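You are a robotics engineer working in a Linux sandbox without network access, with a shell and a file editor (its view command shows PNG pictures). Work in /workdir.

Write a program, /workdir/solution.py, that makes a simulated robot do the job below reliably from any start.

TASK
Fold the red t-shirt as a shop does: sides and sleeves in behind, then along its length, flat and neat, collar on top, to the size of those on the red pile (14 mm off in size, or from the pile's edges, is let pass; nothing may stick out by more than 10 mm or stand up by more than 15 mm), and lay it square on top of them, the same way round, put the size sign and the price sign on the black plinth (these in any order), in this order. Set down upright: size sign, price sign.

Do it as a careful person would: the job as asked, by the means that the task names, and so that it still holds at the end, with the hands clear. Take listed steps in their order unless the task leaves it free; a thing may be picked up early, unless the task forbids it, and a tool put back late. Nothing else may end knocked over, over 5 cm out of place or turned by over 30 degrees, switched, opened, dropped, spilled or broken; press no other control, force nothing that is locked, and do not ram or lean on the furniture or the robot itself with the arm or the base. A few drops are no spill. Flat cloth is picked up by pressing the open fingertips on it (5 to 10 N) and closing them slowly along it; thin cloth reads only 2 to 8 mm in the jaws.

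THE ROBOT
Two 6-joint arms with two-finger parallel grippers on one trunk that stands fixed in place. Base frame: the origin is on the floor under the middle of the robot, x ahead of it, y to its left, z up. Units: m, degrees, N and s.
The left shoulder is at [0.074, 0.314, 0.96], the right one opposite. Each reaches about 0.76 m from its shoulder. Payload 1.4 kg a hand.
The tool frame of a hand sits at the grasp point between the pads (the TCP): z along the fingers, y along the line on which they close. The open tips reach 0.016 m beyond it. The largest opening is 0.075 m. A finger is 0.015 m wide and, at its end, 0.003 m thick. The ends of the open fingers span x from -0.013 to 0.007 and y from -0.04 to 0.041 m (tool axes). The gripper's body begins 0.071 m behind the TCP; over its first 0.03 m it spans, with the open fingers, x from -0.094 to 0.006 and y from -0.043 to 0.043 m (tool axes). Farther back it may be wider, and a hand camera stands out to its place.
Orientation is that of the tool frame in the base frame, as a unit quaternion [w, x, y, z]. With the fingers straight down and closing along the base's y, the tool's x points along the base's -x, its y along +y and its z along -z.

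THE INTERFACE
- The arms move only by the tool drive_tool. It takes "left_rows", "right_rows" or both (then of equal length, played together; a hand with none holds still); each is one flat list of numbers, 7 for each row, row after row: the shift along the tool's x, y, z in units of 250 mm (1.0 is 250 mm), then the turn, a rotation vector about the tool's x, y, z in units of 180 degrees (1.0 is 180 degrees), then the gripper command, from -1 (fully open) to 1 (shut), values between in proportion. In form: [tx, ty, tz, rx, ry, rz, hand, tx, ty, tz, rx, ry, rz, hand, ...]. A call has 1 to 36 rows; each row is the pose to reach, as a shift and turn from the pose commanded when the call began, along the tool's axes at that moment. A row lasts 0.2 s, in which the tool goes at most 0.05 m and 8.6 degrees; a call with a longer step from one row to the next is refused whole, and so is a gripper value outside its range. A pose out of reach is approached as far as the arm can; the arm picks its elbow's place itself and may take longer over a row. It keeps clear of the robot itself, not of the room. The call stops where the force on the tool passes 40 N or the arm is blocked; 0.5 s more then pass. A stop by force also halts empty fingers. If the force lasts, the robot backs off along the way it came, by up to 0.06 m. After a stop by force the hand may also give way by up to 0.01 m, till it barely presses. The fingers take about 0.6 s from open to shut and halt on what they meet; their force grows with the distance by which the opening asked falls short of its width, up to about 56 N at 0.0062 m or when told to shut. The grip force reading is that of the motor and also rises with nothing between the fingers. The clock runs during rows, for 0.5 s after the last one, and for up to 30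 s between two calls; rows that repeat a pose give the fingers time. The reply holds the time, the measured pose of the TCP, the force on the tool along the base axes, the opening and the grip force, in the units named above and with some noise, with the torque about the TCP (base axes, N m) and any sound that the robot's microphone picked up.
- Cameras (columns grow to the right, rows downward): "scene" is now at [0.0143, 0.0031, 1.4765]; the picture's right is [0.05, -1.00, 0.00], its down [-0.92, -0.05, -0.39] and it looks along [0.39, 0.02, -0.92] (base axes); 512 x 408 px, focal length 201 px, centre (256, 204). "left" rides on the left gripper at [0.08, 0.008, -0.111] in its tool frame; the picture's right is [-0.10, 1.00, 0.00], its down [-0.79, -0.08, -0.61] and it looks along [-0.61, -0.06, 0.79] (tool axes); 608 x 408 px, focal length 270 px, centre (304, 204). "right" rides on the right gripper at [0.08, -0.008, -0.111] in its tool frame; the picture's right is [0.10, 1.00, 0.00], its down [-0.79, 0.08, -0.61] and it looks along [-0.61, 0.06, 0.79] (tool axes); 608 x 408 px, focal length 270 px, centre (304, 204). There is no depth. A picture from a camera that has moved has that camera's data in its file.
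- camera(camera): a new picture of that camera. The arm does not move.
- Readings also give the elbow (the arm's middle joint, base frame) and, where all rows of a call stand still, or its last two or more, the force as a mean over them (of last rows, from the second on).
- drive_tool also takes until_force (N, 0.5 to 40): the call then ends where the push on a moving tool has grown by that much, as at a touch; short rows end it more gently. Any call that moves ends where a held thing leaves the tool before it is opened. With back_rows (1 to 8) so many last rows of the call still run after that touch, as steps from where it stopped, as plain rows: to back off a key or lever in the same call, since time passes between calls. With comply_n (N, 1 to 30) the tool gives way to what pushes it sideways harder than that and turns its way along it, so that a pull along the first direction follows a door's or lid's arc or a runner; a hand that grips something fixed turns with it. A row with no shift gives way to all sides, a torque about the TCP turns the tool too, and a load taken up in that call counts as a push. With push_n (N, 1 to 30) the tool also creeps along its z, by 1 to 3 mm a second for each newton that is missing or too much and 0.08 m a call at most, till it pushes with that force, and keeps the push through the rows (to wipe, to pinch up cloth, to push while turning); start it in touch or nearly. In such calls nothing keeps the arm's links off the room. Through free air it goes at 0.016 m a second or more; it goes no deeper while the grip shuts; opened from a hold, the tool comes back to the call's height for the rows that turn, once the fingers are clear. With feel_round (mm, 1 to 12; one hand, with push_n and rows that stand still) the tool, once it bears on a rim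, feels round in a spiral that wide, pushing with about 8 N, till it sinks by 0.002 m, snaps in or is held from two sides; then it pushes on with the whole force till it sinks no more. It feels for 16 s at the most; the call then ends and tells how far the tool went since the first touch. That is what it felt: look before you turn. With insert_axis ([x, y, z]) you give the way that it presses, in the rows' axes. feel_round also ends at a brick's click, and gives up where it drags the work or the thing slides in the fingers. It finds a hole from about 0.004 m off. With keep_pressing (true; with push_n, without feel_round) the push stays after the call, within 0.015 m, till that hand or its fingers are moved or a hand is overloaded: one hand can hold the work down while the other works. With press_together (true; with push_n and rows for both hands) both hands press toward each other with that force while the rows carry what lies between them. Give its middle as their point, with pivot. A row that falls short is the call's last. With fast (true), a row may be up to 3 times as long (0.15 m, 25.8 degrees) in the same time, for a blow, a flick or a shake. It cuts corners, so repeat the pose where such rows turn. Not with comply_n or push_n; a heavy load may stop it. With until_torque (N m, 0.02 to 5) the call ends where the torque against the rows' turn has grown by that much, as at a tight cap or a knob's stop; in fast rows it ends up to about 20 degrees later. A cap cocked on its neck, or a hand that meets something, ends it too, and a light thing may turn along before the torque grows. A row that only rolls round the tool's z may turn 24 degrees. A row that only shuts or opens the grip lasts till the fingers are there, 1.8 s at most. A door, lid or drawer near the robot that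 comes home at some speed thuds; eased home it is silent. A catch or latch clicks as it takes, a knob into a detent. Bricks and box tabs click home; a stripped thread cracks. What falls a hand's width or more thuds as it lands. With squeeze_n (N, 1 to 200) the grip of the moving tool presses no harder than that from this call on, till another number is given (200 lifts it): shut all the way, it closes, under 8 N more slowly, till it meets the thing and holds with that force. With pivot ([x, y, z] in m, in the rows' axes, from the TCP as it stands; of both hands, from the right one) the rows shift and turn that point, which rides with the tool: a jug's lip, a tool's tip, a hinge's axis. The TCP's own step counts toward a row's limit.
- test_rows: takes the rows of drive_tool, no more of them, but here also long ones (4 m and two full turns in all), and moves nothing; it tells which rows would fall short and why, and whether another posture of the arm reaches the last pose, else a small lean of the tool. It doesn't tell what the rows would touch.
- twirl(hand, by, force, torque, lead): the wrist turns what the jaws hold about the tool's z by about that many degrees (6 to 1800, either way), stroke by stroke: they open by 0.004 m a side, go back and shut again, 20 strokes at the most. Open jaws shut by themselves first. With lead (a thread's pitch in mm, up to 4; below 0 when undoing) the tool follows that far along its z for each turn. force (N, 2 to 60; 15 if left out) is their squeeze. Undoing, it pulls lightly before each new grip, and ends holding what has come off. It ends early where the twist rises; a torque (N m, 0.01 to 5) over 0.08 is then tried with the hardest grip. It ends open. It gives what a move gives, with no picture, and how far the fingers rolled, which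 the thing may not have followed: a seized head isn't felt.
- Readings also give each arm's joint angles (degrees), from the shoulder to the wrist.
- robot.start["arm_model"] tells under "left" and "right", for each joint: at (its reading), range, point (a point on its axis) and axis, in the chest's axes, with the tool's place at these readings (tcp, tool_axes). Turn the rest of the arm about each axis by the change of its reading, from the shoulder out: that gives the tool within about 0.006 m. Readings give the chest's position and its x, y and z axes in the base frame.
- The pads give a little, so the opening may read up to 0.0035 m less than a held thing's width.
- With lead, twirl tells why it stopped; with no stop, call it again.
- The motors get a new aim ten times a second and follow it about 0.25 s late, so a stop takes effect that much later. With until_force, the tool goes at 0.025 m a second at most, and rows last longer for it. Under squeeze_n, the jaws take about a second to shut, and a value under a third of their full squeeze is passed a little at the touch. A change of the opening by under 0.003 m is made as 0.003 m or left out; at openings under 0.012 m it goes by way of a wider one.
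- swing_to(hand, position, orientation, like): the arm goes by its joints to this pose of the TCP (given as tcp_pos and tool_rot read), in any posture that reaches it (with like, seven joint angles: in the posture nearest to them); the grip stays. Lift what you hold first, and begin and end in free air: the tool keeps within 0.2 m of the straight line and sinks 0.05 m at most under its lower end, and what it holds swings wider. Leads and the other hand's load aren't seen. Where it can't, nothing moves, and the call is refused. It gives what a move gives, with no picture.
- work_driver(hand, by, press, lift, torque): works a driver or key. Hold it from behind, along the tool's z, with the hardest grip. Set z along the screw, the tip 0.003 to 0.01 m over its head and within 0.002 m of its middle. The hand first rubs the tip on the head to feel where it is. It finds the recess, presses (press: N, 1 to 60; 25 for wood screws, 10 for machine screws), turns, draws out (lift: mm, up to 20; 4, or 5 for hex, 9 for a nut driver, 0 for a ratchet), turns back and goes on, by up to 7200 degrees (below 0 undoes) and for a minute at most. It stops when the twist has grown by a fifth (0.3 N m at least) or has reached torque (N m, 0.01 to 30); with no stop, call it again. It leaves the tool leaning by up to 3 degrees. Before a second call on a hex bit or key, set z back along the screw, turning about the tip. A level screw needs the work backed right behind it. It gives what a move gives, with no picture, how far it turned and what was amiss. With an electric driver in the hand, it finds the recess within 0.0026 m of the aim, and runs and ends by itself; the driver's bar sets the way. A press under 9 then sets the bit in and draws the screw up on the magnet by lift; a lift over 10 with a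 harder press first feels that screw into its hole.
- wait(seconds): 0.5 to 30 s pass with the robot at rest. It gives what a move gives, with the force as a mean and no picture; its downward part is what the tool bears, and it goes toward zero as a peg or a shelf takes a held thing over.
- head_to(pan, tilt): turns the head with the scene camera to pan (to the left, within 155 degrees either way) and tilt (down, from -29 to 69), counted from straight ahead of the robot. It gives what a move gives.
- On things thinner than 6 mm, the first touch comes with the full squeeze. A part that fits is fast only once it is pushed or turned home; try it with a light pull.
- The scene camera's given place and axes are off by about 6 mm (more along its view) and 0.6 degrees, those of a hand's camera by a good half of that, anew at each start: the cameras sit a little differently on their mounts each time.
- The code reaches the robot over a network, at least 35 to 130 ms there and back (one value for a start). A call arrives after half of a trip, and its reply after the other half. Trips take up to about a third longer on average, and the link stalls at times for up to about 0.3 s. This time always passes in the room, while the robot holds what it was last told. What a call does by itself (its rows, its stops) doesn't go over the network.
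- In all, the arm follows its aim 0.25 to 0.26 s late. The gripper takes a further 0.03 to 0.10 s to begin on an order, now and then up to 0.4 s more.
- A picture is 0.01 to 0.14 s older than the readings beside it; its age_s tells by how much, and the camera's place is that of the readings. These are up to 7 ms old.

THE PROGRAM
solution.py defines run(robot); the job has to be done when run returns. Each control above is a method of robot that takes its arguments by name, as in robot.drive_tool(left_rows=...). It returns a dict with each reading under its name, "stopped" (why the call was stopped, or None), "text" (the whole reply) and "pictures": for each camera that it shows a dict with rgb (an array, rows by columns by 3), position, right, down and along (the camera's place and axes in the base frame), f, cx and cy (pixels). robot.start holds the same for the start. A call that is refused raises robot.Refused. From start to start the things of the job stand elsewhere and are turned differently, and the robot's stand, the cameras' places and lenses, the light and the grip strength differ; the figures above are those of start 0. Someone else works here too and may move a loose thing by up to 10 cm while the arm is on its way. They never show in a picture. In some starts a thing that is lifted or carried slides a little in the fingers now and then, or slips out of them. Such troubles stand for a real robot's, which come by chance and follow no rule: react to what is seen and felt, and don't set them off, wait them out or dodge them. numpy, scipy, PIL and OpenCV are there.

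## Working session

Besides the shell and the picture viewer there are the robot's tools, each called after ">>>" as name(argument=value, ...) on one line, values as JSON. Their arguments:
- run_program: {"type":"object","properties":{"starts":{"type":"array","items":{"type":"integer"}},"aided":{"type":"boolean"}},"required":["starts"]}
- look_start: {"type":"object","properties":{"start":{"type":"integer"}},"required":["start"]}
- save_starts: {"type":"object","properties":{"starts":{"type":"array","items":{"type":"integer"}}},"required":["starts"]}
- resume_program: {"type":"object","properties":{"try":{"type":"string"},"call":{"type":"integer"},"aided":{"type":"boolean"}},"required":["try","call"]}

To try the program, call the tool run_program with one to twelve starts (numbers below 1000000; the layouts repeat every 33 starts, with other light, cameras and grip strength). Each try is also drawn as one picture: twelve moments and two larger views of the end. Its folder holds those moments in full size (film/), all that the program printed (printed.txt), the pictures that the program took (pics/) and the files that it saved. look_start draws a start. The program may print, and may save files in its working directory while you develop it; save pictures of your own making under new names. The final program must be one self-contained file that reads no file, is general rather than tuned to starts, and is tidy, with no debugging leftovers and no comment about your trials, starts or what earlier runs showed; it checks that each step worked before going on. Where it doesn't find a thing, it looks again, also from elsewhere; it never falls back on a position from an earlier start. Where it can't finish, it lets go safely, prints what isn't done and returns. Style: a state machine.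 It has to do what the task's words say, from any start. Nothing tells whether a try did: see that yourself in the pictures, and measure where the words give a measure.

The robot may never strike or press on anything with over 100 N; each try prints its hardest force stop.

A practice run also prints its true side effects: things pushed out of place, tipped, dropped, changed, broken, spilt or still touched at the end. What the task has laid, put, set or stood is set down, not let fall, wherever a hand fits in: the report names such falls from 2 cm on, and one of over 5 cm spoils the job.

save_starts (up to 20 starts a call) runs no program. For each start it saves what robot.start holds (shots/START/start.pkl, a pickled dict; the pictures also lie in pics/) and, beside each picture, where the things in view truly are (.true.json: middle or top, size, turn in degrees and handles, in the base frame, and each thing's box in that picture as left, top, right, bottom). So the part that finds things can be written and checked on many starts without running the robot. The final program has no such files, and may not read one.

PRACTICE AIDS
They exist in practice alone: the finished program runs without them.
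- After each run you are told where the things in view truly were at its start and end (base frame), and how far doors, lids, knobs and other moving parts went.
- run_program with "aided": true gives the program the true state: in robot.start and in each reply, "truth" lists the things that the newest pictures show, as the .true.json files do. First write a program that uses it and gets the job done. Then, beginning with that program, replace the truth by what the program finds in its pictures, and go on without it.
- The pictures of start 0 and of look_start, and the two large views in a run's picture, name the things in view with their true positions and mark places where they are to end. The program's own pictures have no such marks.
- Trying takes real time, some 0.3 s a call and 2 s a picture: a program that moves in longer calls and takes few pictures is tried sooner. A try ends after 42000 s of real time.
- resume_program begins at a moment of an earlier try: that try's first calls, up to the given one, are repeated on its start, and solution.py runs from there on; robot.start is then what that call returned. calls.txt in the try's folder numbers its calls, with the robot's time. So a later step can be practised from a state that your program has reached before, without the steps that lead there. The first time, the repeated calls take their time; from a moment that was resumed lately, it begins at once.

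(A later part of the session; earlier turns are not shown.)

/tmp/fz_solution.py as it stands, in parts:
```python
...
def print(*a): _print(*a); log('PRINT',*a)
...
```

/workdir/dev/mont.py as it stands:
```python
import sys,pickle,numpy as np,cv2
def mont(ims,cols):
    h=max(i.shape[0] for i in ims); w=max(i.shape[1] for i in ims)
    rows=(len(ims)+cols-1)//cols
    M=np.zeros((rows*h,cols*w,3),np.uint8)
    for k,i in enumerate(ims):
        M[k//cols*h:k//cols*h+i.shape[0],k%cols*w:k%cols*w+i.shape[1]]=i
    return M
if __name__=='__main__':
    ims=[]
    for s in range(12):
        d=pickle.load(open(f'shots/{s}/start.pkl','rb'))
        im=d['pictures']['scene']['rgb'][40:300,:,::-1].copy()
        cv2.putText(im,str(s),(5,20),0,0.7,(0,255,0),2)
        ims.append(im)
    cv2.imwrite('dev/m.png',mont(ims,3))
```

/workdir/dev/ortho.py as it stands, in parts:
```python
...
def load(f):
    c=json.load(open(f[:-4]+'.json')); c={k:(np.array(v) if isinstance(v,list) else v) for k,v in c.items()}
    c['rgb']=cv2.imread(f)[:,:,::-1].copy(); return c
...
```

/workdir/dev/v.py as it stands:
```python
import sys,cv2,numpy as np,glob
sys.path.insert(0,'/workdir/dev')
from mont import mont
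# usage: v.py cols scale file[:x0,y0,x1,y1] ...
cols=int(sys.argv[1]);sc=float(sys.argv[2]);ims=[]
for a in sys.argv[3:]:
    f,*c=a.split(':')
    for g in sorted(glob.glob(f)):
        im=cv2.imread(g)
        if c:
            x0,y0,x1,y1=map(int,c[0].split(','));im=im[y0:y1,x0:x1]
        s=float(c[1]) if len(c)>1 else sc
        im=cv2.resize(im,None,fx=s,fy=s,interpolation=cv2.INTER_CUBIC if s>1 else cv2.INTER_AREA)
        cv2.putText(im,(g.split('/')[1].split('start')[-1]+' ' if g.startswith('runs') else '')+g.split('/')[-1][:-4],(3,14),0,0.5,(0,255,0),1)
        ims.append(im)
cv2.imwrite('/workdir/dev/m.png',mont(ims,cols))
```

View /workdir/dev/m.png

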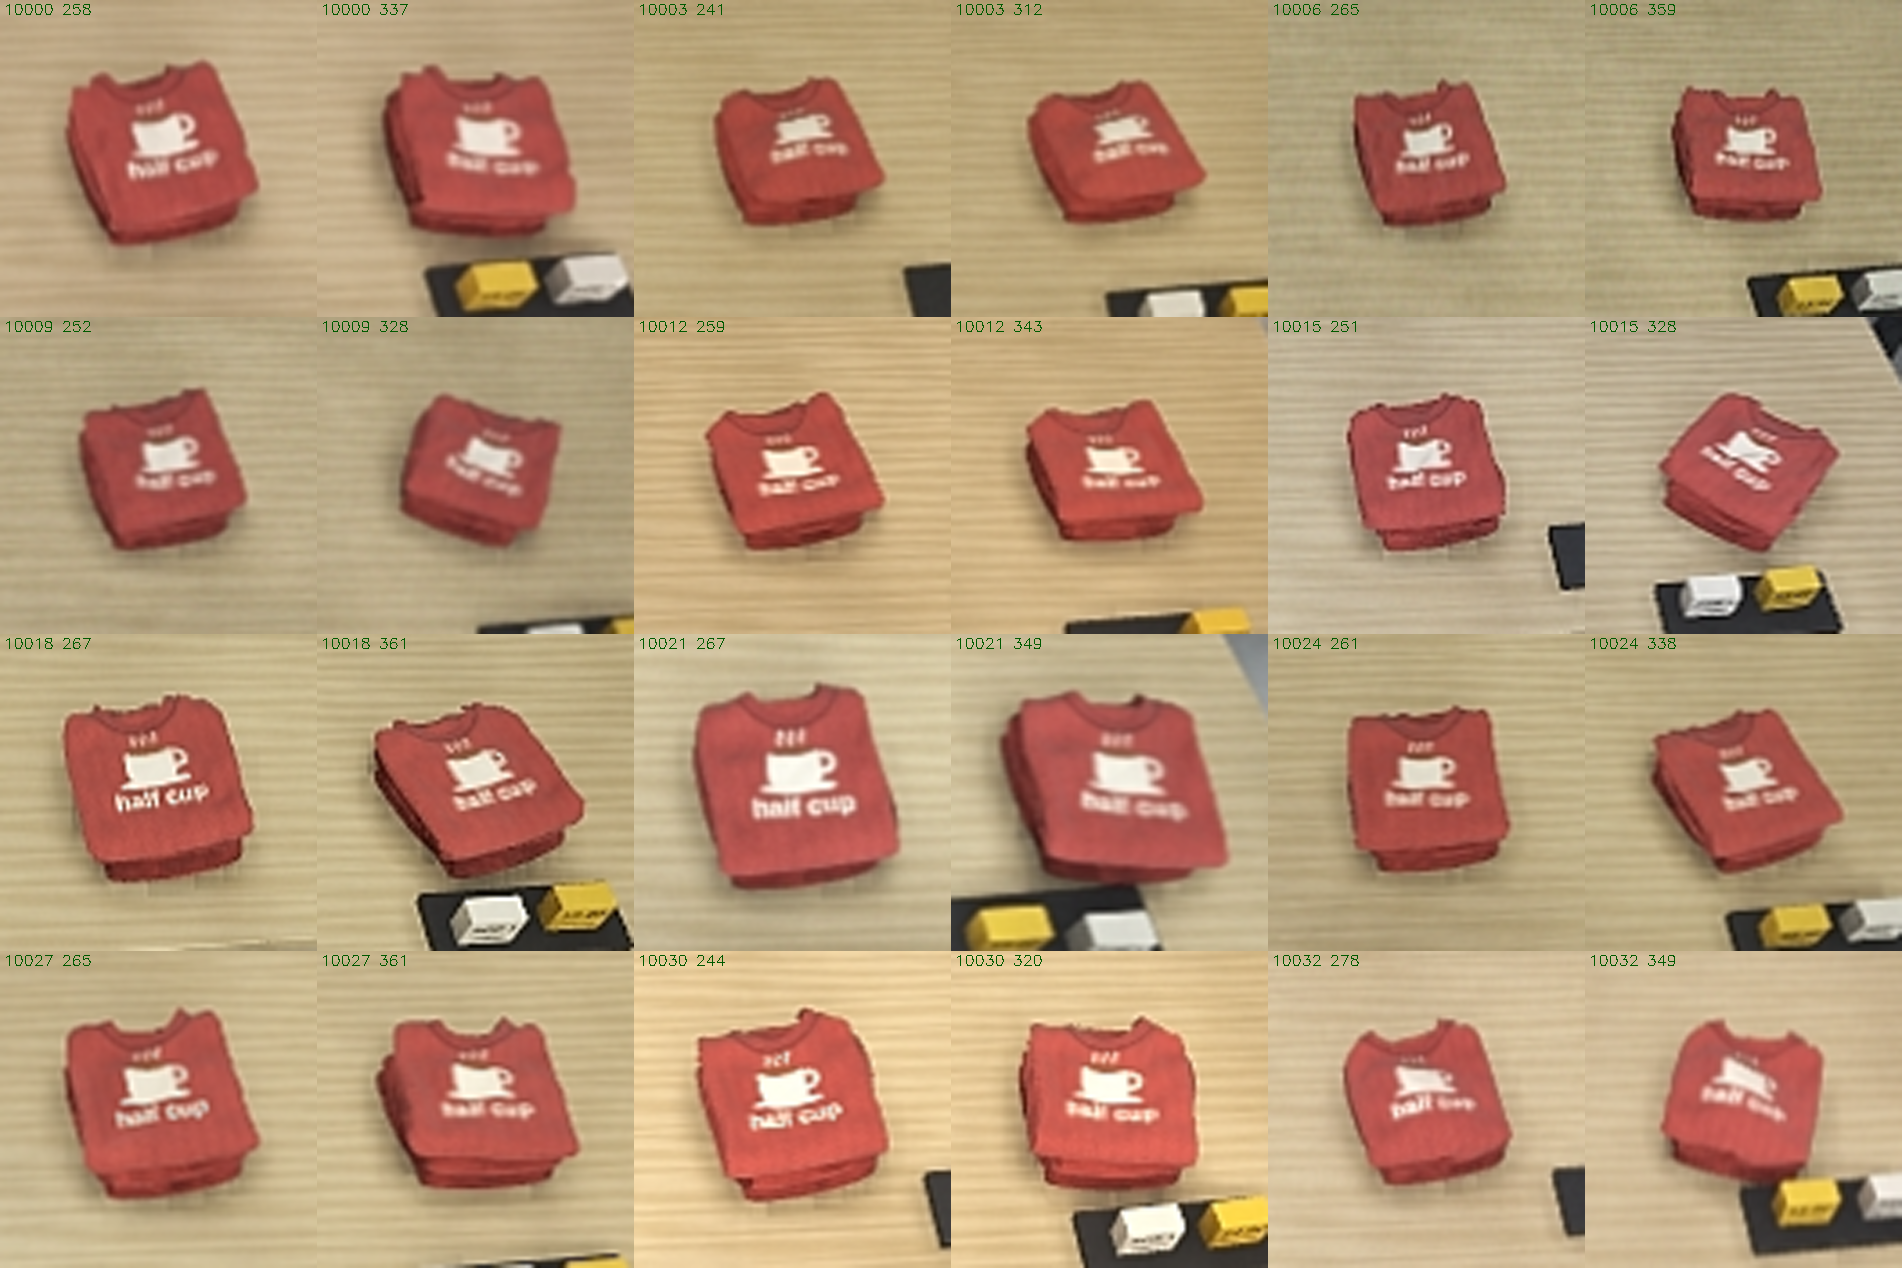

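```bash
cd /workdir && for s in 10003 10032; do ls runs/071_start$s/pics/*.png | awk -F/ '{print $4}' | sed 's/.png//' | tail -n +22 | tr '\n' ' '; echo; done
```

```text
052_scene 053_scene 054_scene 055_scene 056_scene 057_scene 059_left 072_scene 073_scene 074_scene 088_scene 089_scene 103_scene 104_scene 120_scene 121_scene 135_scene 136_scene 149_scene 150_scene 163_scene 176_scene 177_scene 193_scene 202_scene 203_scene 204_scene 211_scene 212_scene 221_left 222_right 241_scene 242_scene 250_scene 251_scene 252_scene 254_left 266_scene 267_scene 269_right 280_right 282_scene 283_scene 285_left 296_scene 297_scene 299_right 308_right 311_scene 312_scene 
050_scene 051_scene 052_scene 053_scene 054_scene 055_scene 057_left 070_scene 071_scene 072_scene 086_scene 087_scene 102_scene 103_scene 118_scene 119_scene 132_scene 144_scene 145_scene 158_scene 159_scene 172_scene 184_scene 185_scene 201_scene 210_scene 211_scene 212_scene 219_scene 226_scene 227_scene 236_left 237_right 250_scene 258_left 259_right 278_scene 279_scene 286_scene 287_scene 288_scene 290_left 300_scene 301_scene 303_right 313_right 316_scene 317_scene 319_left 321_left 333_scene 334_scene 336_right 346_right 348_scene 349_scene 
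```

```bash
cd /workdir && A=runs/071_start10003/pics; B=runs/071_start10032/pics; C=:180,110,332,212:4; python3 dev/v.py 3 1 $A/177_scene.png$C $A/212_scene.png$C $A/221_left.png $A/222_right.png $B/185_scene.png$C $B/227_scene.png$C $B/236_left.png $B/237_right.png $B/250_scene.png$C $B/258_left.png $B/259_right.png $B/336_right.png
```

```text
(no output)
```

View /workdir/dev/m.png

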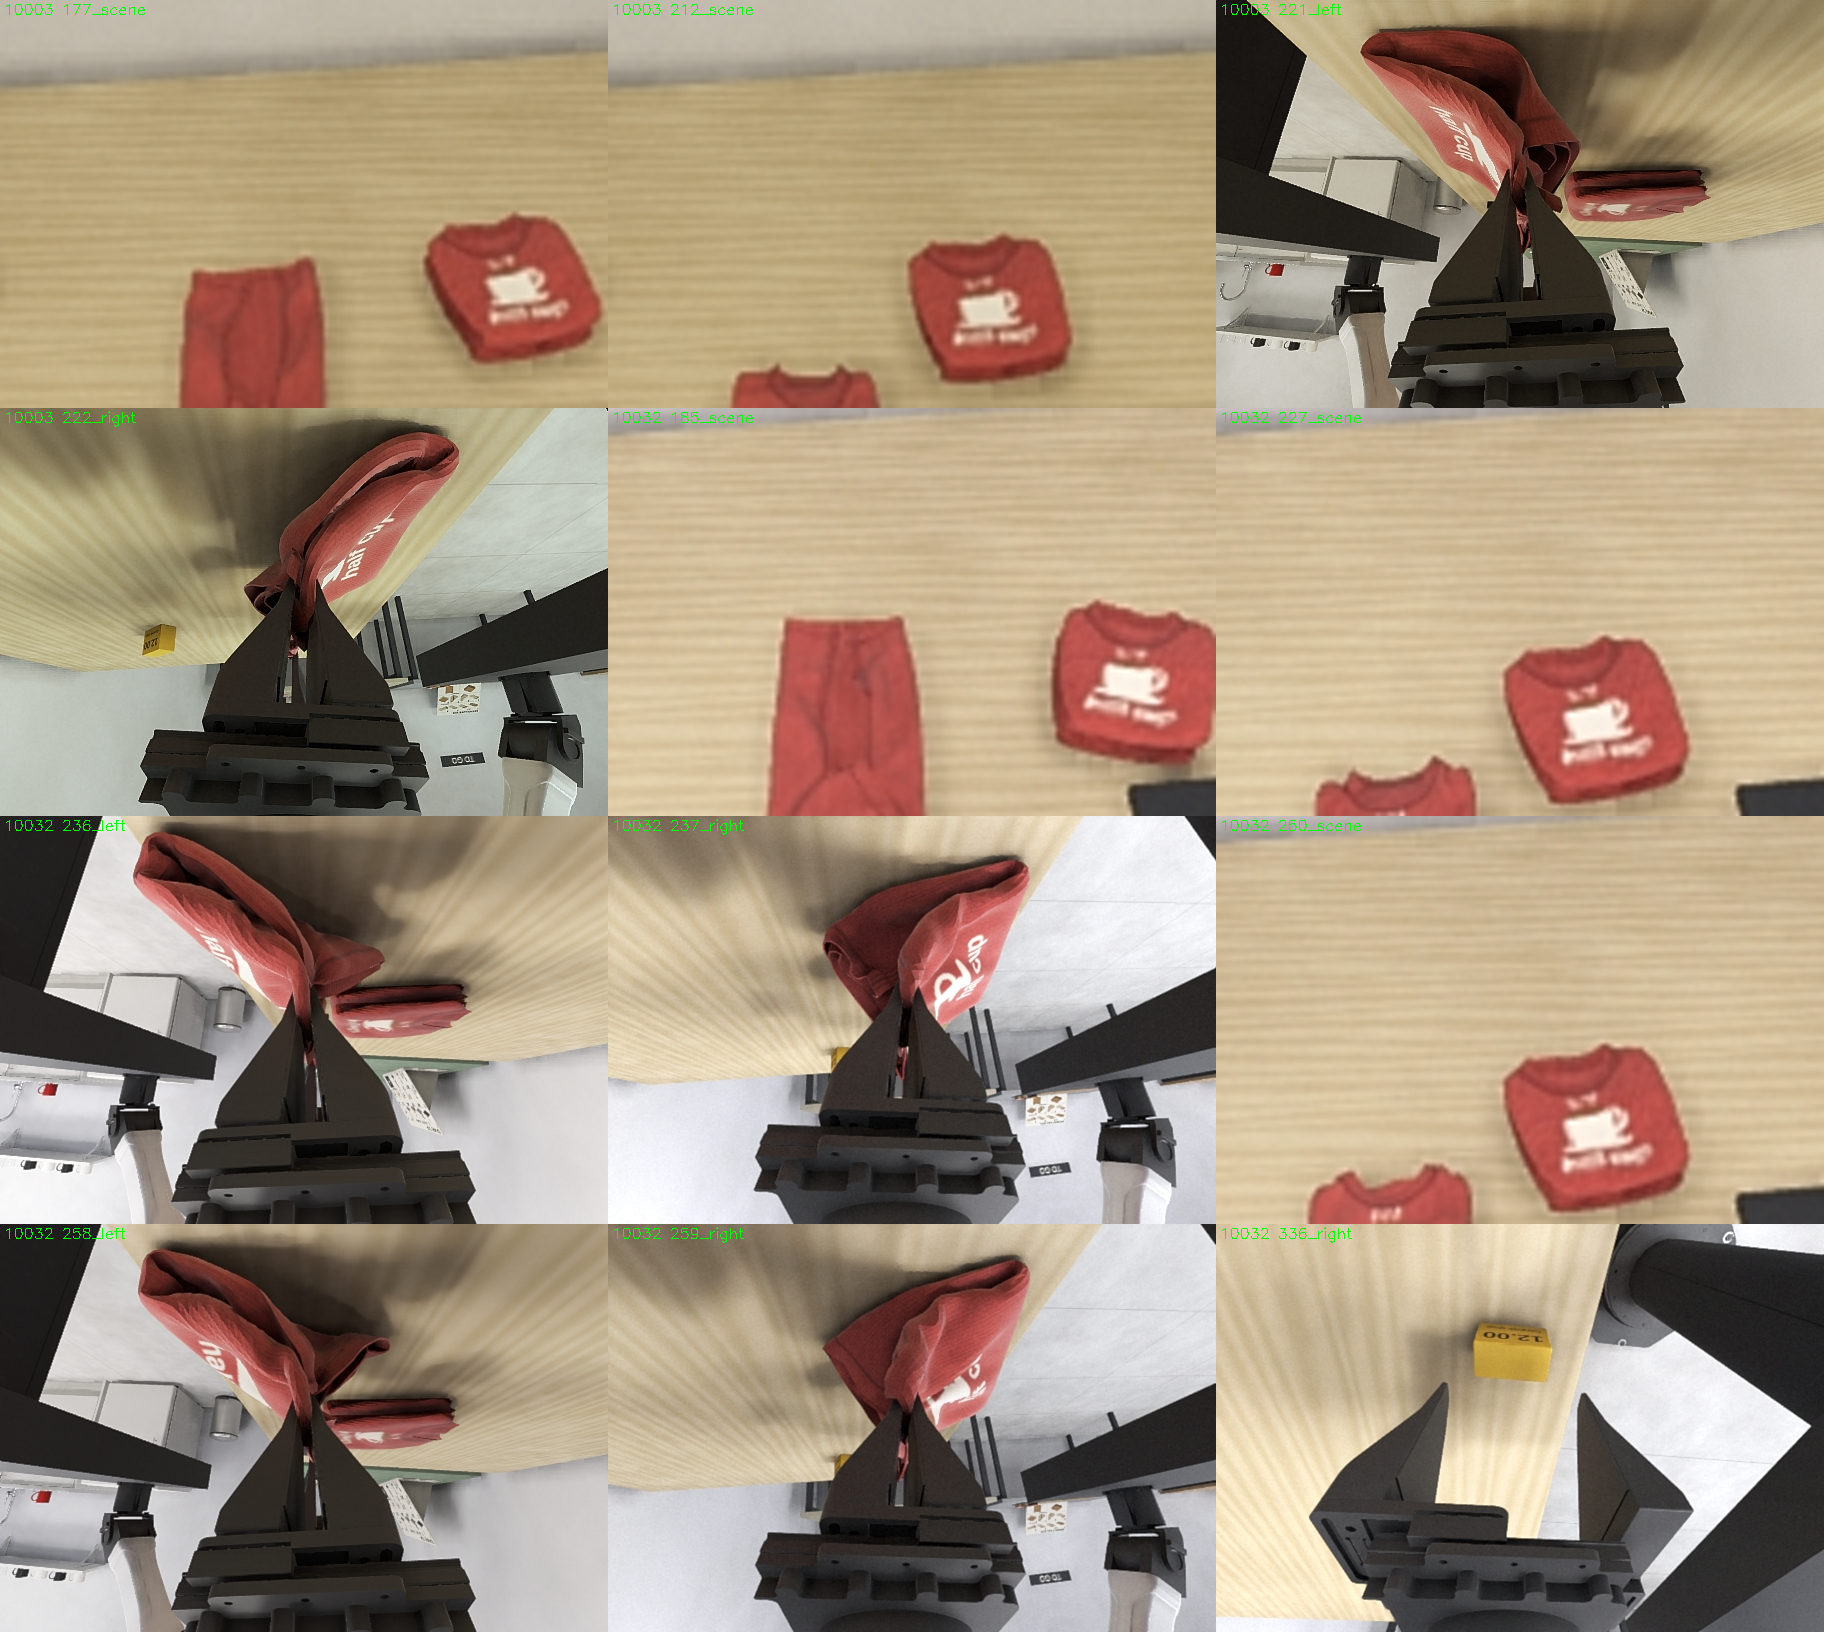

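```bash
cd /workdir && cat > dev/j2.py <<'E'
# hem check pictures
import sys,glob,json,re,cv2,numpy as np
sys.path.insert(0,'/workdir/dev')
from mont import mont
def hems(d):
    out=[]
    for f in sorted(glob.glob(d+'/pics/*.json')):
        if 'scene' in f: continue
        j=json.load(open(f)); s=1 if 'left' in f else -1
        if int(f.split('/')[-1].split('_')[0])>120 and -s*j['along'][1]>0.85 and 0.85<j['position'][2]<0.91 and j['position'][0]<0.5: out.append(f[:-5]+'.png')
    return out
if __name__=='__main__':
    ims=[]
    for d in sorted(sum((glob.glob('runs/%s_start*'%a) for a in sys.argv[1:]),[])):
        for f in hems(d):
            im=cv2.imread(f)[10:240,190:420]; im=cv2.resize(im,None,fx=0.7,fy=0.7,interpolation=cv2.INTER_AREA)
            cv2.putText(im,d.split('start')[-1]+' '+f.split('/')[-1][:5],(3,14),0,0.45,(0,90,0),1); ims.append(im)
    print(len(ims)); cv2.imwrite('dev/m.png',mont(ims,12))
E
ls runs | sed 's/_.*//' | uniq -c | tail -22 | tr '\n' ';'; python3 dev/j2.py 064 070 071
```

```text
     10 050;      1 051;      1 052;      1 053;     12 054;     12 055;     12 056;      1 057;      4 058;      4 059;     12 060;     12 061;      1 062;      1 063;     12 064;      1 065;      1 066;      1 067;      1 068;      1 069;     12 070;     12 071;74
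```

View /workdir/dev/m.png

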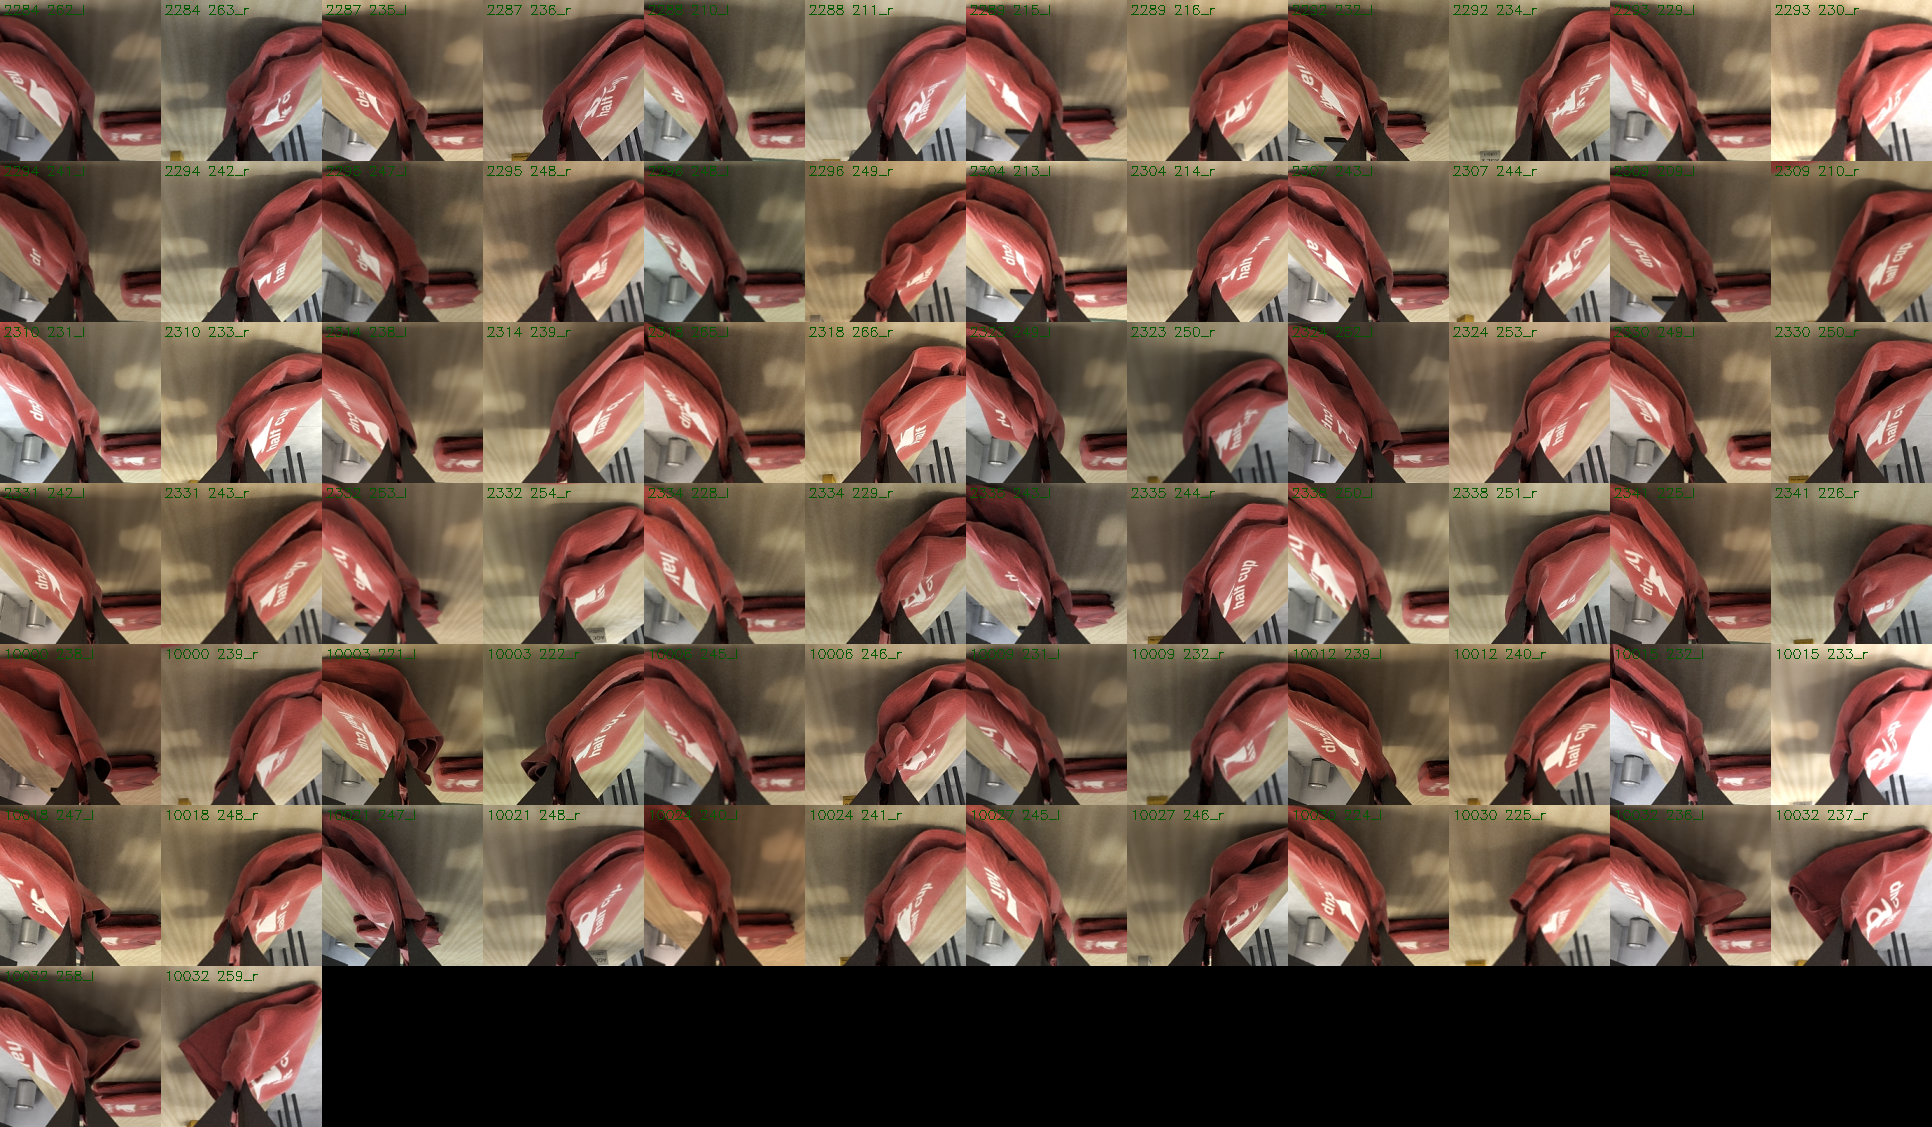

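```bash
cd /workdir && python3 dev/j2.py 054 055 056 058 059 060 061
```

```text
48
```

View /workdir/dev/m.png

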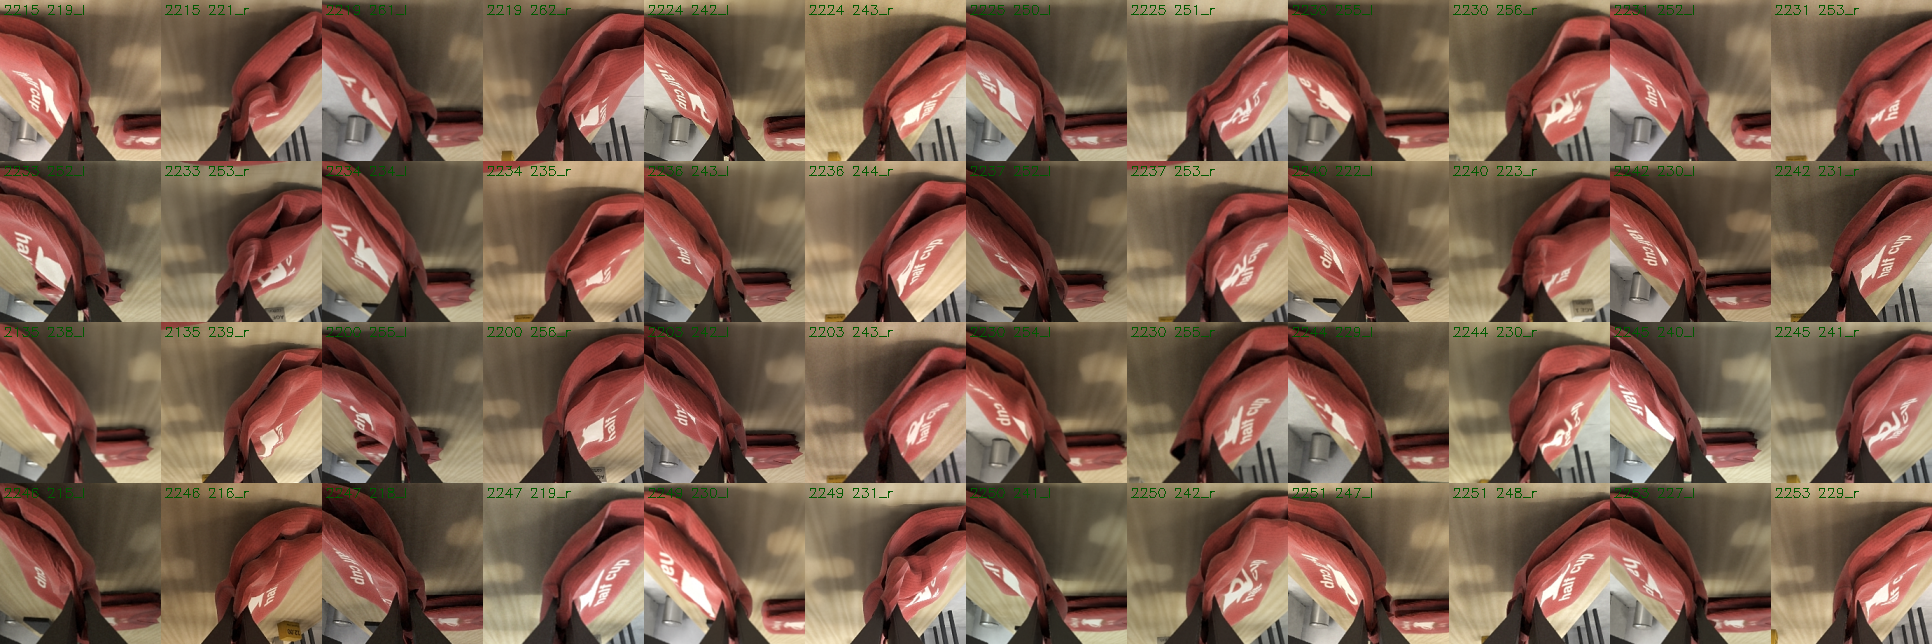

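```bash
cd /workdir && cat dev/dbg.py; echo ------; cat dev/e26.py; echo -----; cat dev/e33.py; cat dev/b.sh; echo; cat src/c_cal.py
```

```text
# ======== development aids
import time, json, os, glob, traceback
np.set_printoptions(precision=4,suppress=True,linewidth=170)
T0=time.time()
LOG=open('log.txt','w',buffering=1)
def log(*a): LOG.write(' '.join(str(x) for x in a)+'\n')
_print=print
def print(*a): _print(*a); log('PRINT',*a)
_play=Arms.play
NC=[0]; TEXT=[]; LT=[0]; TRUTH={}
class Spy:
    def __init__(s,r): s.r=r
    def __getattr__(s,k):
        f=getattr(s.r,k)
        if k in('start','Refused'): return f
        def g(**kw):
            NC[0]+=1; r=f(**kw); LT[0]=r.get('t',LT[0])
            for t in r.get('truth') or []:
                n=t['name']+('' if 'folded' not in t['name'] else 'T' if t['centre'][2]>0.76 else 'B'); TRUTH[n]=t
            if k=='drive_tool': TEXT.append(r['text'])
            return r
        return g
_init=Arms.__init__
def init(self,robot): _init(self,Spy(robot))
Arms.__init__=init
def play(self,rows,**o):
    TEXT.clear(); ok=_play(self,rows,**o); l=self.reading
    extra=[x[:250] for x in '\n'.join(TEXT).split('\n') if x and not x.startswith(('left_','right_','chest','head','t:','left joints','right joints'))]
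    for hand,rr in rows.items():
        want=rr[-1][0]; tip,R=self.tip(hand)
        log(f"  #{NC[0]} t={l['t']} {hand[0]} n={len(rr)} tip={((tip-UP*TABLE)*1000).round(1)} d={((self.read_pose(hand)[0]-want)*1000).round(0)} z={R[:,2].round(2)} F={l[hand+'_force']} w={l[hand+'_gripper_width']*1000:.1f} gf={l[hand+'_finger_force']} wall={time.time()-T0:.0f}",o or '',extra or '','' if ok else 'NOTOK')
    return ok
Arms.play=play
NS=[0]; STATE=['']
def snap(arms,cam,name):
    v=arms.calibration.view(*arms.shot(cam)); keep(v,cam,name); return v
def keep(v,cam,name):
    NS[0]+=1; f='v%02d_%s_%s'%(NS[0],name,cam[0]); cv2.imwrite(f+'.png',v.rgb[:,:,::-1])
    json.dump(dict(position=v.origin.tolist(),right=v.axes[:,0].tolist(),down=v.axes[:,1].tolist(),along=v.axes[:,2].tolist(),f=v.focal,cx=v.centre[0]+.5,cy=v.centre[1]+.5),open(f+'.json','w'))
    log('  pic',f)
Arms.look=lambda self,cam: snap(self,cam,STATE[0])
def fr(F): return '(%.4f %.4f %.1f)'%(F.origin[0],F.origin[1],F.yaw)
def number(): return int(os.getcwd().split('start')[-1])
def counter():
    try: k=int(open('/workdir/dev/counter').read())
    except Exception: k=0
    open('/workdir/dev/counter','w').write(str(k+1)); return k
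def profile(view,shirt,name):
    l=shirt.local(view.lift(view.cloth_edges(),0.005)); out=[]
    for s in (1,-1):
        row=[]
        for u in (0.02,0.07,0.12,0.17,0.22,0.27,0.31):
            m=(np.abs(l[:,0]-u)<0.012)&(l[:,1]*s>0.04)&(l[:,1]*s<0.16)
            row.append(np.median(l[m,1]*s)*1000 if m.sum()>2 else np.nan)
        out.append(row)
    out=np.array(out); f=lambda r:' '.join('%4.0f'%x for x in r)
    log('  PROF %-14s'%name,'L',f(out[0]),'| R',f(out[1]),'| W',f(out.sum(0)))
def overhead(arms,hand,point,dist=0.33):
    best=None
    for yaw in range(-120,121,15):
      for tilt in range(-10,46,5):
        rot=attitude(yaw,tilt); ray=rot@unit(vec(-0.42,0,0.9)); cam=point-ray*dist; pos=cam-rot@HAND_CAMERA
        P=Posture(hand,pos,rot)
        if P.reachable(0.022) and np.all(np.abs(P.joints)<(135,107,163,79,70,108)) and (best is None or ray[2]<best[0]): best=(ray[2],pos+rot@TIP,rot)
    arms.travel(hand,best[1],best[2],FULL_OPEN)
def measure(arms,F,name,hand='right',z=0.0,side=True,dist=0.33):
    overhead(arms,hand,F.at(0,0,z),dist)
    v=snap(arms,hand,name+'top'); l=F.local(v.lift(v.cloth_edges(),z+0.01)); l=l[np.abs(l).max(1)<0.125]
    if len(l)>5: log('MEAS',name,fr(F),'u',np.percentile(l[:,0]*1000,(0.3,99.7)).round(),'v',np.percentile(l[:,1]*1000,(0.3,99.7)).round(),'size',np.diff(np.percentile(l*1000,(0.3,99.7),axis=0),axis=0).round())
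    if side:
        a=bearing(F.origin-arm_base(hand)); t=F.at(0,0,z+0.08)-turn("z",a)[:,0]*0.15; arms.travel(hand,t,lean_to_reach(hand,t,attitude(a,45)),FULL_OPEN); snap(arms,hand,name+'side')
    arms.park(hand)
def truths(tag):
    for n,t in TRUTH.items():
        if n=='red t-shirt': log('  TRUE',tag,'shirt',t['centre'],'top',t['top_z'],'own',t['own_corners'][:2],'neck',t['neck'])
        elif 'folded' in n and tag in('line_up','fetch_pile','stack','return_pile','place_signs','end'): log('  TRUE',tag,n[-1],t['centre'],t['yaw'],t['tilt'])
        elif 'sign' in n and tag in('clear_room','place_signs','end'): log('  TRUE',tag,n,t['centre'],t['yaw'],t['tilt'])
def enc(x):
    if isinstance(x,Frame): return dict(F=[*x.origin[:2],x.yaw])
    if isinstance(x,np.ndarray): return dict(A=x.tolist())
    if isinstance(x,dict): return dict(D={k:enc(v) for k,v in x.items()})
    if isinstance(x,(list,tuple)): return [enc(v) for v in x]
    return x.item() if isinstance(x,np.generic) else x
def dec(x):
    if isinstance(x,list): return [dec(v) for v in x]
    if isinstance(x,dict): return Frame(x['F'][:2],x['F'][2]) if 'F' in x else np.array(x['A']) if 'A' in x else {k:dec(v) for k,v in x['D'].items()}
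    return x
SAVED=[]; BEFORE={}; STOP=[None]; FIRST=[None]
class Stop(Exception): pass
def traced(name,f):
    def g(self):
        if FIRST[0]: first=FIRST.pop(); FIRST.append(None); return getattr(self,first)
        STATE[0]=name; a=self.arms
        SAVED.append(dict(t=LT[0],call=NC[0],state=name,job={k:enc(v) for k,v in self.__dict__.items() if k not in('robot','arms','visits','troubles')},cal=enc(a.calibration.__dict__),aim=enc(a.aim),opening=a.opening)); json.dump(SAVED,open('states.json','w'))
        log('STATE',name,'call',NC[0],'t',LT[0],'shirt',self.shirt and fr(self.shirt),'pile',self.pile and fr(self.pile))
        if name in BEFORE: BEFORE[name](self)
        if STOP[0]==name: raise Stop()
        try: return f(self)
        except Failed: log(traceback.format_exc(limit=-3)); raise
        finally: truths(name)
    g.__name__=name; return g
_src=open('/workdir/src/g_job.py').read()
import re as _re
for _n in _re.findall(r'def (\w+)\(self\):',_src[_src.index('--- states'):]):
    if not _n.startswith('find_'): setattr(Job,_n,traced(_n,getattr(Job,_n)))
_fs=Job.find_shirt
def _find_shirt(self,*a,**k):
    v=_fs(self,*a,**k); log('  found',fr(self.shirt)); profile(v,self.shirt,STATE[0]); return v
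Job.find_shirt=_find_shirt
_fp=Job.find_package
def _find_package(self):
    want=self.shirt; v=_fp(self); l=self.shirt.local(block_edges(v,self.shirt,PACKAGE,0.024)); log('  package',fr(self.shirt),'want',fr(want),'size',(np.ptp(l,axis=0)*1000).round()); return v
Job.find_package=_find_package
_fsl=find_sleeve
def find_sleeve(view,shirt,sign):
    f=_fsl(view,shirt,sign); log('  sleeve swing %.1f'%(sign*(f.yaw-shirt.yaw))); return f
_ls=Job.locate_sign
def _locate(self,view,name):
    b=_ls(self,view,name); t=TRUTH.get(name); log('  sign',name,fr(b.frame),b.base,t and (((b.frame.origin-t['centre'])[:2]*1000).round(),round(wrap(b.frame.yaw-t['yaw'],180)))); return b
Job.locate_sign=_locate
_ms=move_sign
def move_sign(arms,sign,grip,goal,route):
    log('  MOVE',grip.hand,'heading',grip.heading,'tilt',grip.tilt,fr(sign.frame),'->',fr(goal.frame),len(route)); return _ms(arms,sign,grip,goal,route)
_pp=plan_push
def plan_push(pile,goal,stances,blocks):
    push,(h,o,p)=r=_pp(pile,goal,stances,blocks); truths('fetch_pile'); log('  PUSH',h,'open %.0f'%(o*1000),'z',p[2][1][:,2].round(2),fr(push.start),'->',fr(push.end),'goal',fr(goal),'offset %.0f'%(push.offset*1000)); return r
def setup(job): pass
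def run(robot):
    job=Job(robot); t=robot.start['t']
    if t>1:
        for f in sorted(glob.glob('/workdir/runs/*_start%d/states.json'%number()),reverse=True):
            s=[s for s in json.load(open(f)) if abs(s['t']-t)<0.06]
            if s: break
        s=s[0]; log('resumed',f,s['state']); job.__dict__.update({k:dec(v) for k,v in s['job'].items()}); job.arms.calibration.__dict__.update(dec(s['cal']))
        job.arms.aim={h:tuple(p) for h,p in dec(s['aim']).items()}; job.arms.opening=s['opening']; FIRST[0]=s['state']; NC[0]=s['call']+1
    setup(job)
    try: job.run()
    except Stop: pass
    except Exception: log('CRASH',traceback.format_exc()); _print('CRASH')
    log('END t',LT[0])
def stereo(arms,F,name,hand='right',z=0.045):
    overhead(arms,hand,F.at(0,0,z),0.27); log('STEREO',name,fr(F),z); snap(arms,hand,name+'A')
    t,r=arms.target(hand); d=unit((arm_base(hand)-t)*(1,1,0))
    arms.move(hand,t+0.05*d); arms.robot.wait(seconds=0.5); snap(arms,hand,name+'B')
    log('TOP',name,TRUTH.get('red t-shirt',{}).get('top_z'),TRUTH.get('red t-shirt',{}).get('centre'))
------
def setup(job):
    def laid(j):
        if not getattr(j,'judged',0): j.judged=1; measure(j.arms,j.pile,'laid',z=0.045,side=False); truths('end')
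    def fin(j):
        if j.judged==1: j.judged=2; measure(j.arms,j.pile,'final',z=0.045); truths('end')
    BEFORE['return_pile']=laid; BEFORE['place_signs']=fin
    BEFORE['stack']=lambda j: measure(j.arms,j.shirt,'pk',hand='left',side=False)
-----
def resume_lay(robot):
    job=Job(robot); t=robot.start['t']; a=job.arms
    for f in sorted(glob.glob('/workdir/runs/*_start%d/states.json'%number()),reverse=True):
        s=[s for s in json.load(open(f)) if s['state']=='flatten' and 3<s['t']-t<6]
        if s: break
    s=s[0]; job.__dict__.update({k:dec(v) for k,v in s['job'].items()}); a.calibration.__dict__.update(dec(s['cal']))
    held={h:0.035 for h in HANDS}
    for h in HANDS:
        tip,rot=lay_pose(h,job.pile,held[h]+0.004,LAY_GRIP[1]+0.002,PILE_TOP+0.018); a.aim[h]=a.calibration.to_read(h,tip-rot@TIP,rot); a.opening[h]=0
    return job,held
def tr(job,tag):
    job.arms.robot.camera(camera='right'); t=TRUTH['red t-shirt']; P=job.pile
    log('RES',tag,'mid',(P.local(t['centre'])*1000).round(),'neck',(P.local(t['neck'])*1000).round(),t['neck'][2],'top',t['top_z'],'hem',(P.local(t['own_corners'][:2])*1000).round().ravel())
def run(robot):
    job,held=resume_lay(robot); arms=job.arms; pile=job.pile
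    tr(job,'start'); arms.grip(HANDS, PINCH_OPENING, 2)
    for ahead, opening, z in eval(open('/workdir/dev/par').read()):
        ends = {hand: lay_pose(hand, pile, u + ahead, LAY_GRIP[1] + 0.002, PILE_TOP + z) for hand, u in held.items()}
        arms.follow({hand: [(tip + UP * abs(rot[2, 1]) * opening / 2, rot)] for hand, (tip, rot) in ends.items()}, opening, speed=0.05)
        snap(arms,'left','b'); tr(job,'b %s'%((ahead,opening,z),))
    arms.rise(HANDS, PILE_TOP + 0.06)
    global PATS
    PATS=PATS[:1]; pat_down(arms,pile); snap(arms,'left','p'); tr(job,'patted')
#!/bin/sh
cd /workdir; cat src/[a-x]_*.py dev/dbg.py "$@" > solution.py; python3 -m py_compile solution.py && echo built


# ---------------------------------------------------------------- calibration

ARM_MEAN = np.r_[0, -0.02, 0.005, 0, 0, 0, 0.014, 0.004, 0.008, 0.003, 0, 0, 0]
ARM_SPREAD = np.r_[0.012, 0.012, 0.012, 0.04, 0.04, 0.06, 0.006, 0.005, 0.005, 0.003, 0.003, 0.003, 0.006]
MOUNT_SPREAD = np.r_[0.004, 0.004, 0.006, 0.006, 0.006, 0.006]
FINGER_ENDS = np.array([(0.006, -0.039, 0.0155), (0.006, 0.039, 0.0155)])


def mount_model(view, about):
    """How a camera's shift and turn on its mount move the view, as a shift of `about` and a turn."""
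    return np.block([[view.axes, np.cross(view.axes.T, about - view.origin).T], [np.zeros((3, 3)), view.axes]])


def survey_poses(hand, shirt, count):
    """Poses from which the hand's camera sees the shirt, chosen to show the arm's errors best."""
    rng = np.random.default_rng(0)
    candidates = []
    for _ in range(1500):
        rot = attitude(rng.uniform(-130, 130), rng.uniform(-15, 45), rng.uniform(-30, 30))
        aim = shirt.at(rng.uniform(0.08, 0.22), rng.uniform(-0.06, 0.06))
        pos = aim - rot @ (vec(-0.35, 0, 0.94) * rng.uniform(0.2, 0.34) + HAND_CAMERA)
        posture = Posture(hand, pos, rot)
        if posture.reachable(0.02) and pos[2] > TABLE + 0.12 and min(pos[0], posture.cuff[0]) > 0.24:
            candidates.append((posture, posture.error_model() / vec(2, 2, 2, 8, 8, 8)[:, None] * 1000))
    if len(candidates) < count:
        raise Failed(f"the {hand} hand can't get a view of the t-shirt")
    known, chosen = np.diag(ARM_SPREAD**-2), []
    for _ in range(count):
        gains = [np.linalg.slogdet(known + model.T @ model)[1] for _, model in candidates]
        posture, model = candidates.pop(int(np.argmax(gains)))
        known += model.T @ model
        chosen.append(posture)
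    return sorted(chosen, key=lambda posture: posture.joints[5] * -SIGN[hand])


def find_finger_ends(views, expected):
    """The pixels of the open fingers' ends: the top of what stays dark in all the views."""
    still = np.percentile([view.rgb.max(-1) for view in views], 85, axis=0)
    found = []
    for column, row in np.round(expected).astype(int):
        patch = still[row - 30:row + 40, column - 25:column + 26]
        labels, _ = ndimage.label(patch < (patch.min() + np.median(patch[:10])) / 2)
        rows, columns = np.nonzero(labels == np.bincount(labels[labels > 0]).argmax())
        found.append((column - 25 + columns[rows <= rows.min() + 1].mean(), row - 30 + rows.min() - 0.5))
    return np.array(found)


class Calibration:
    """Where hands and cameras truly are, given the readings."""

    def __init__(self):
        self.arm = {hand: ARM_MEAN.copy() for hand in HANDS}
        self.mount = {camera: np.zeros(6) for camera in HANDS + ("scene",)}

    def error(self, hand, pos, rot):
        return Posture(hand, pos, rot).error_model() @ self.arm[hand]

    def to_true(self, hand, pos, rot):
        error = self.error(hand, pos, rot)
        return pos + error[:3], exp_turn(error[3:]) @ rot

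    def to_read(self, hand, pos, rot):
        read = pos, rot
        for _ in range(3):
            error = self.error(hand, *read)
            read = pos - error[:3], exp_turn(-error[3:]) @ rot
        return read

    def view(self, camera, view, pose):
        if camera == "scene":
            return view.corrected(self.mount[camera])
        return view.corrected(self.mount[camera], self.error(camera, *pose), pose[0])

    def fit(self, shots, shirt):
        """Adjusts all errors till every shot (camera, view, pose) shows the open shirt in one place.

        Gives the shirt's frame and the share of each shot's edge points that fit.
        """
        blocks = [self.arm["left"], self.mount["left"], self.arm["right"], self.mount["right"], self.mount["scene"]]
        columns = {"left": np.arange(19), "right": np.arange(19, 38), "scene": np.arange(38, 44)}
        mean = np.r_[ARM_MEAN, np.zeros(6), ARM_MEAN, np.zeros(12)]
        spread = np.r_[ARM_SPREAD, MOUNT_SPREAD, ARM_SPREAD, MOUNT_SPREAD, 0.015, 0.015, 0.02, 0.012, 0.012, 0.012]
        edges = [view.cloth_edges() for _, view, _ in shots]
        edges = [e[::len(e) // 250 + 1] for e in edges]
        fingers = {}
        for hand in HANDS:
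            own = [shot for shot in shots if shot[0] == hand]
            _, view, (pos, rot) = own[0]
            ends = pos + FINGER_ENDS @ rot.T
            fingers[hand] = view, ends, find_finger_ends([shot[1] for shot in own], view.project(ends))

        for scale in (20, 15, 10, 6, 4, 2, 1.5, 1, 0.7, 0.7, 0.7, 0.7):
            normal = np.diag(np.r_[spread**-2, 1, 1, 1])
            pull = np.r_[(mean - np.concatenate(blocks)) / spread**2, 0, 0, 0]
            shares = []
            for (camera, raw, pose), pixels in zip(shots, edges):
                view = self.view(camera, raw, pose)
                points = view.lift(pixels, CLOTH)
                local = shirt.local(points)
                offset, outward, distance = polygon_offsets(local, SHIRT)
                rays = points - view.origin
                slope = outward @ shirt.axes[:, :2].T
                slope[:, 2] = -(slope * rays).sum(1) / rays[:, 2]
                about = view.origin if pose is None else pose[0]
                model = mount_model(view, about)
                if pose is not None:
                    model = np.hstack([Posture(camera, *pose).error_model(), model])
                rows = np.zeros((len(points), 47))
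                rows[:, columns[camera]] = np.hstack([slope, np.cross(points - about, slope)]) @ model
                rows[:, 44:] = np.column_stack([-outward, outward[:, 0] * local[:, 1] - outward[:, 1] * local[:, 0]])
                per_metre = view.focal / (rays @ view.axes[:, 2]) / np.linalg.norm(slope, axis=1)
                near = (distance < 0.04) & off_cuffs(local)
                weight = 0.1 * near * per_metre**2 / (1 + (offset * per_metre / scale) ** 2)
                normal += rows.T @ (rows * weight[:, None])
                pull -= rows.T @ (weight * offset)
                shares.append((distance < 0.004).sum() / max(near.sum(), 30))
            for hand, (raw, ends, pixels) in fingers.items():
                miss = (raw.corrected(self.mount[hand]).project(ends) - pixels).ravel()
                rows = np.zeros((4, 47))
                for k, nudge in enumerate(np.eye(6) * 1e-4):
                    nudged = (raw.corrected(self.mount[hand] + nudge).project(ends) - pixels).ravel()
                    rows[:, columns[hand][13 + k]] = (nudged - miss) / 1e-4
                weight = 1 / (1 + (np.abs(miss).max() / (3 * scale + 3)) ** 2)
                normal += weight * rows.T @ rows
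                pull -= weight * rows.T @ miss
            step = np.linalg.solve(normal, pull)
            for block, change in zip(blocks, np.split(step, (13, 19, 32, 38, 44))):
                block += change
            shirt = shirt.moved(step[44], step[45], np.degrees(step[46]))
        return shirt, np.array(shares)
```

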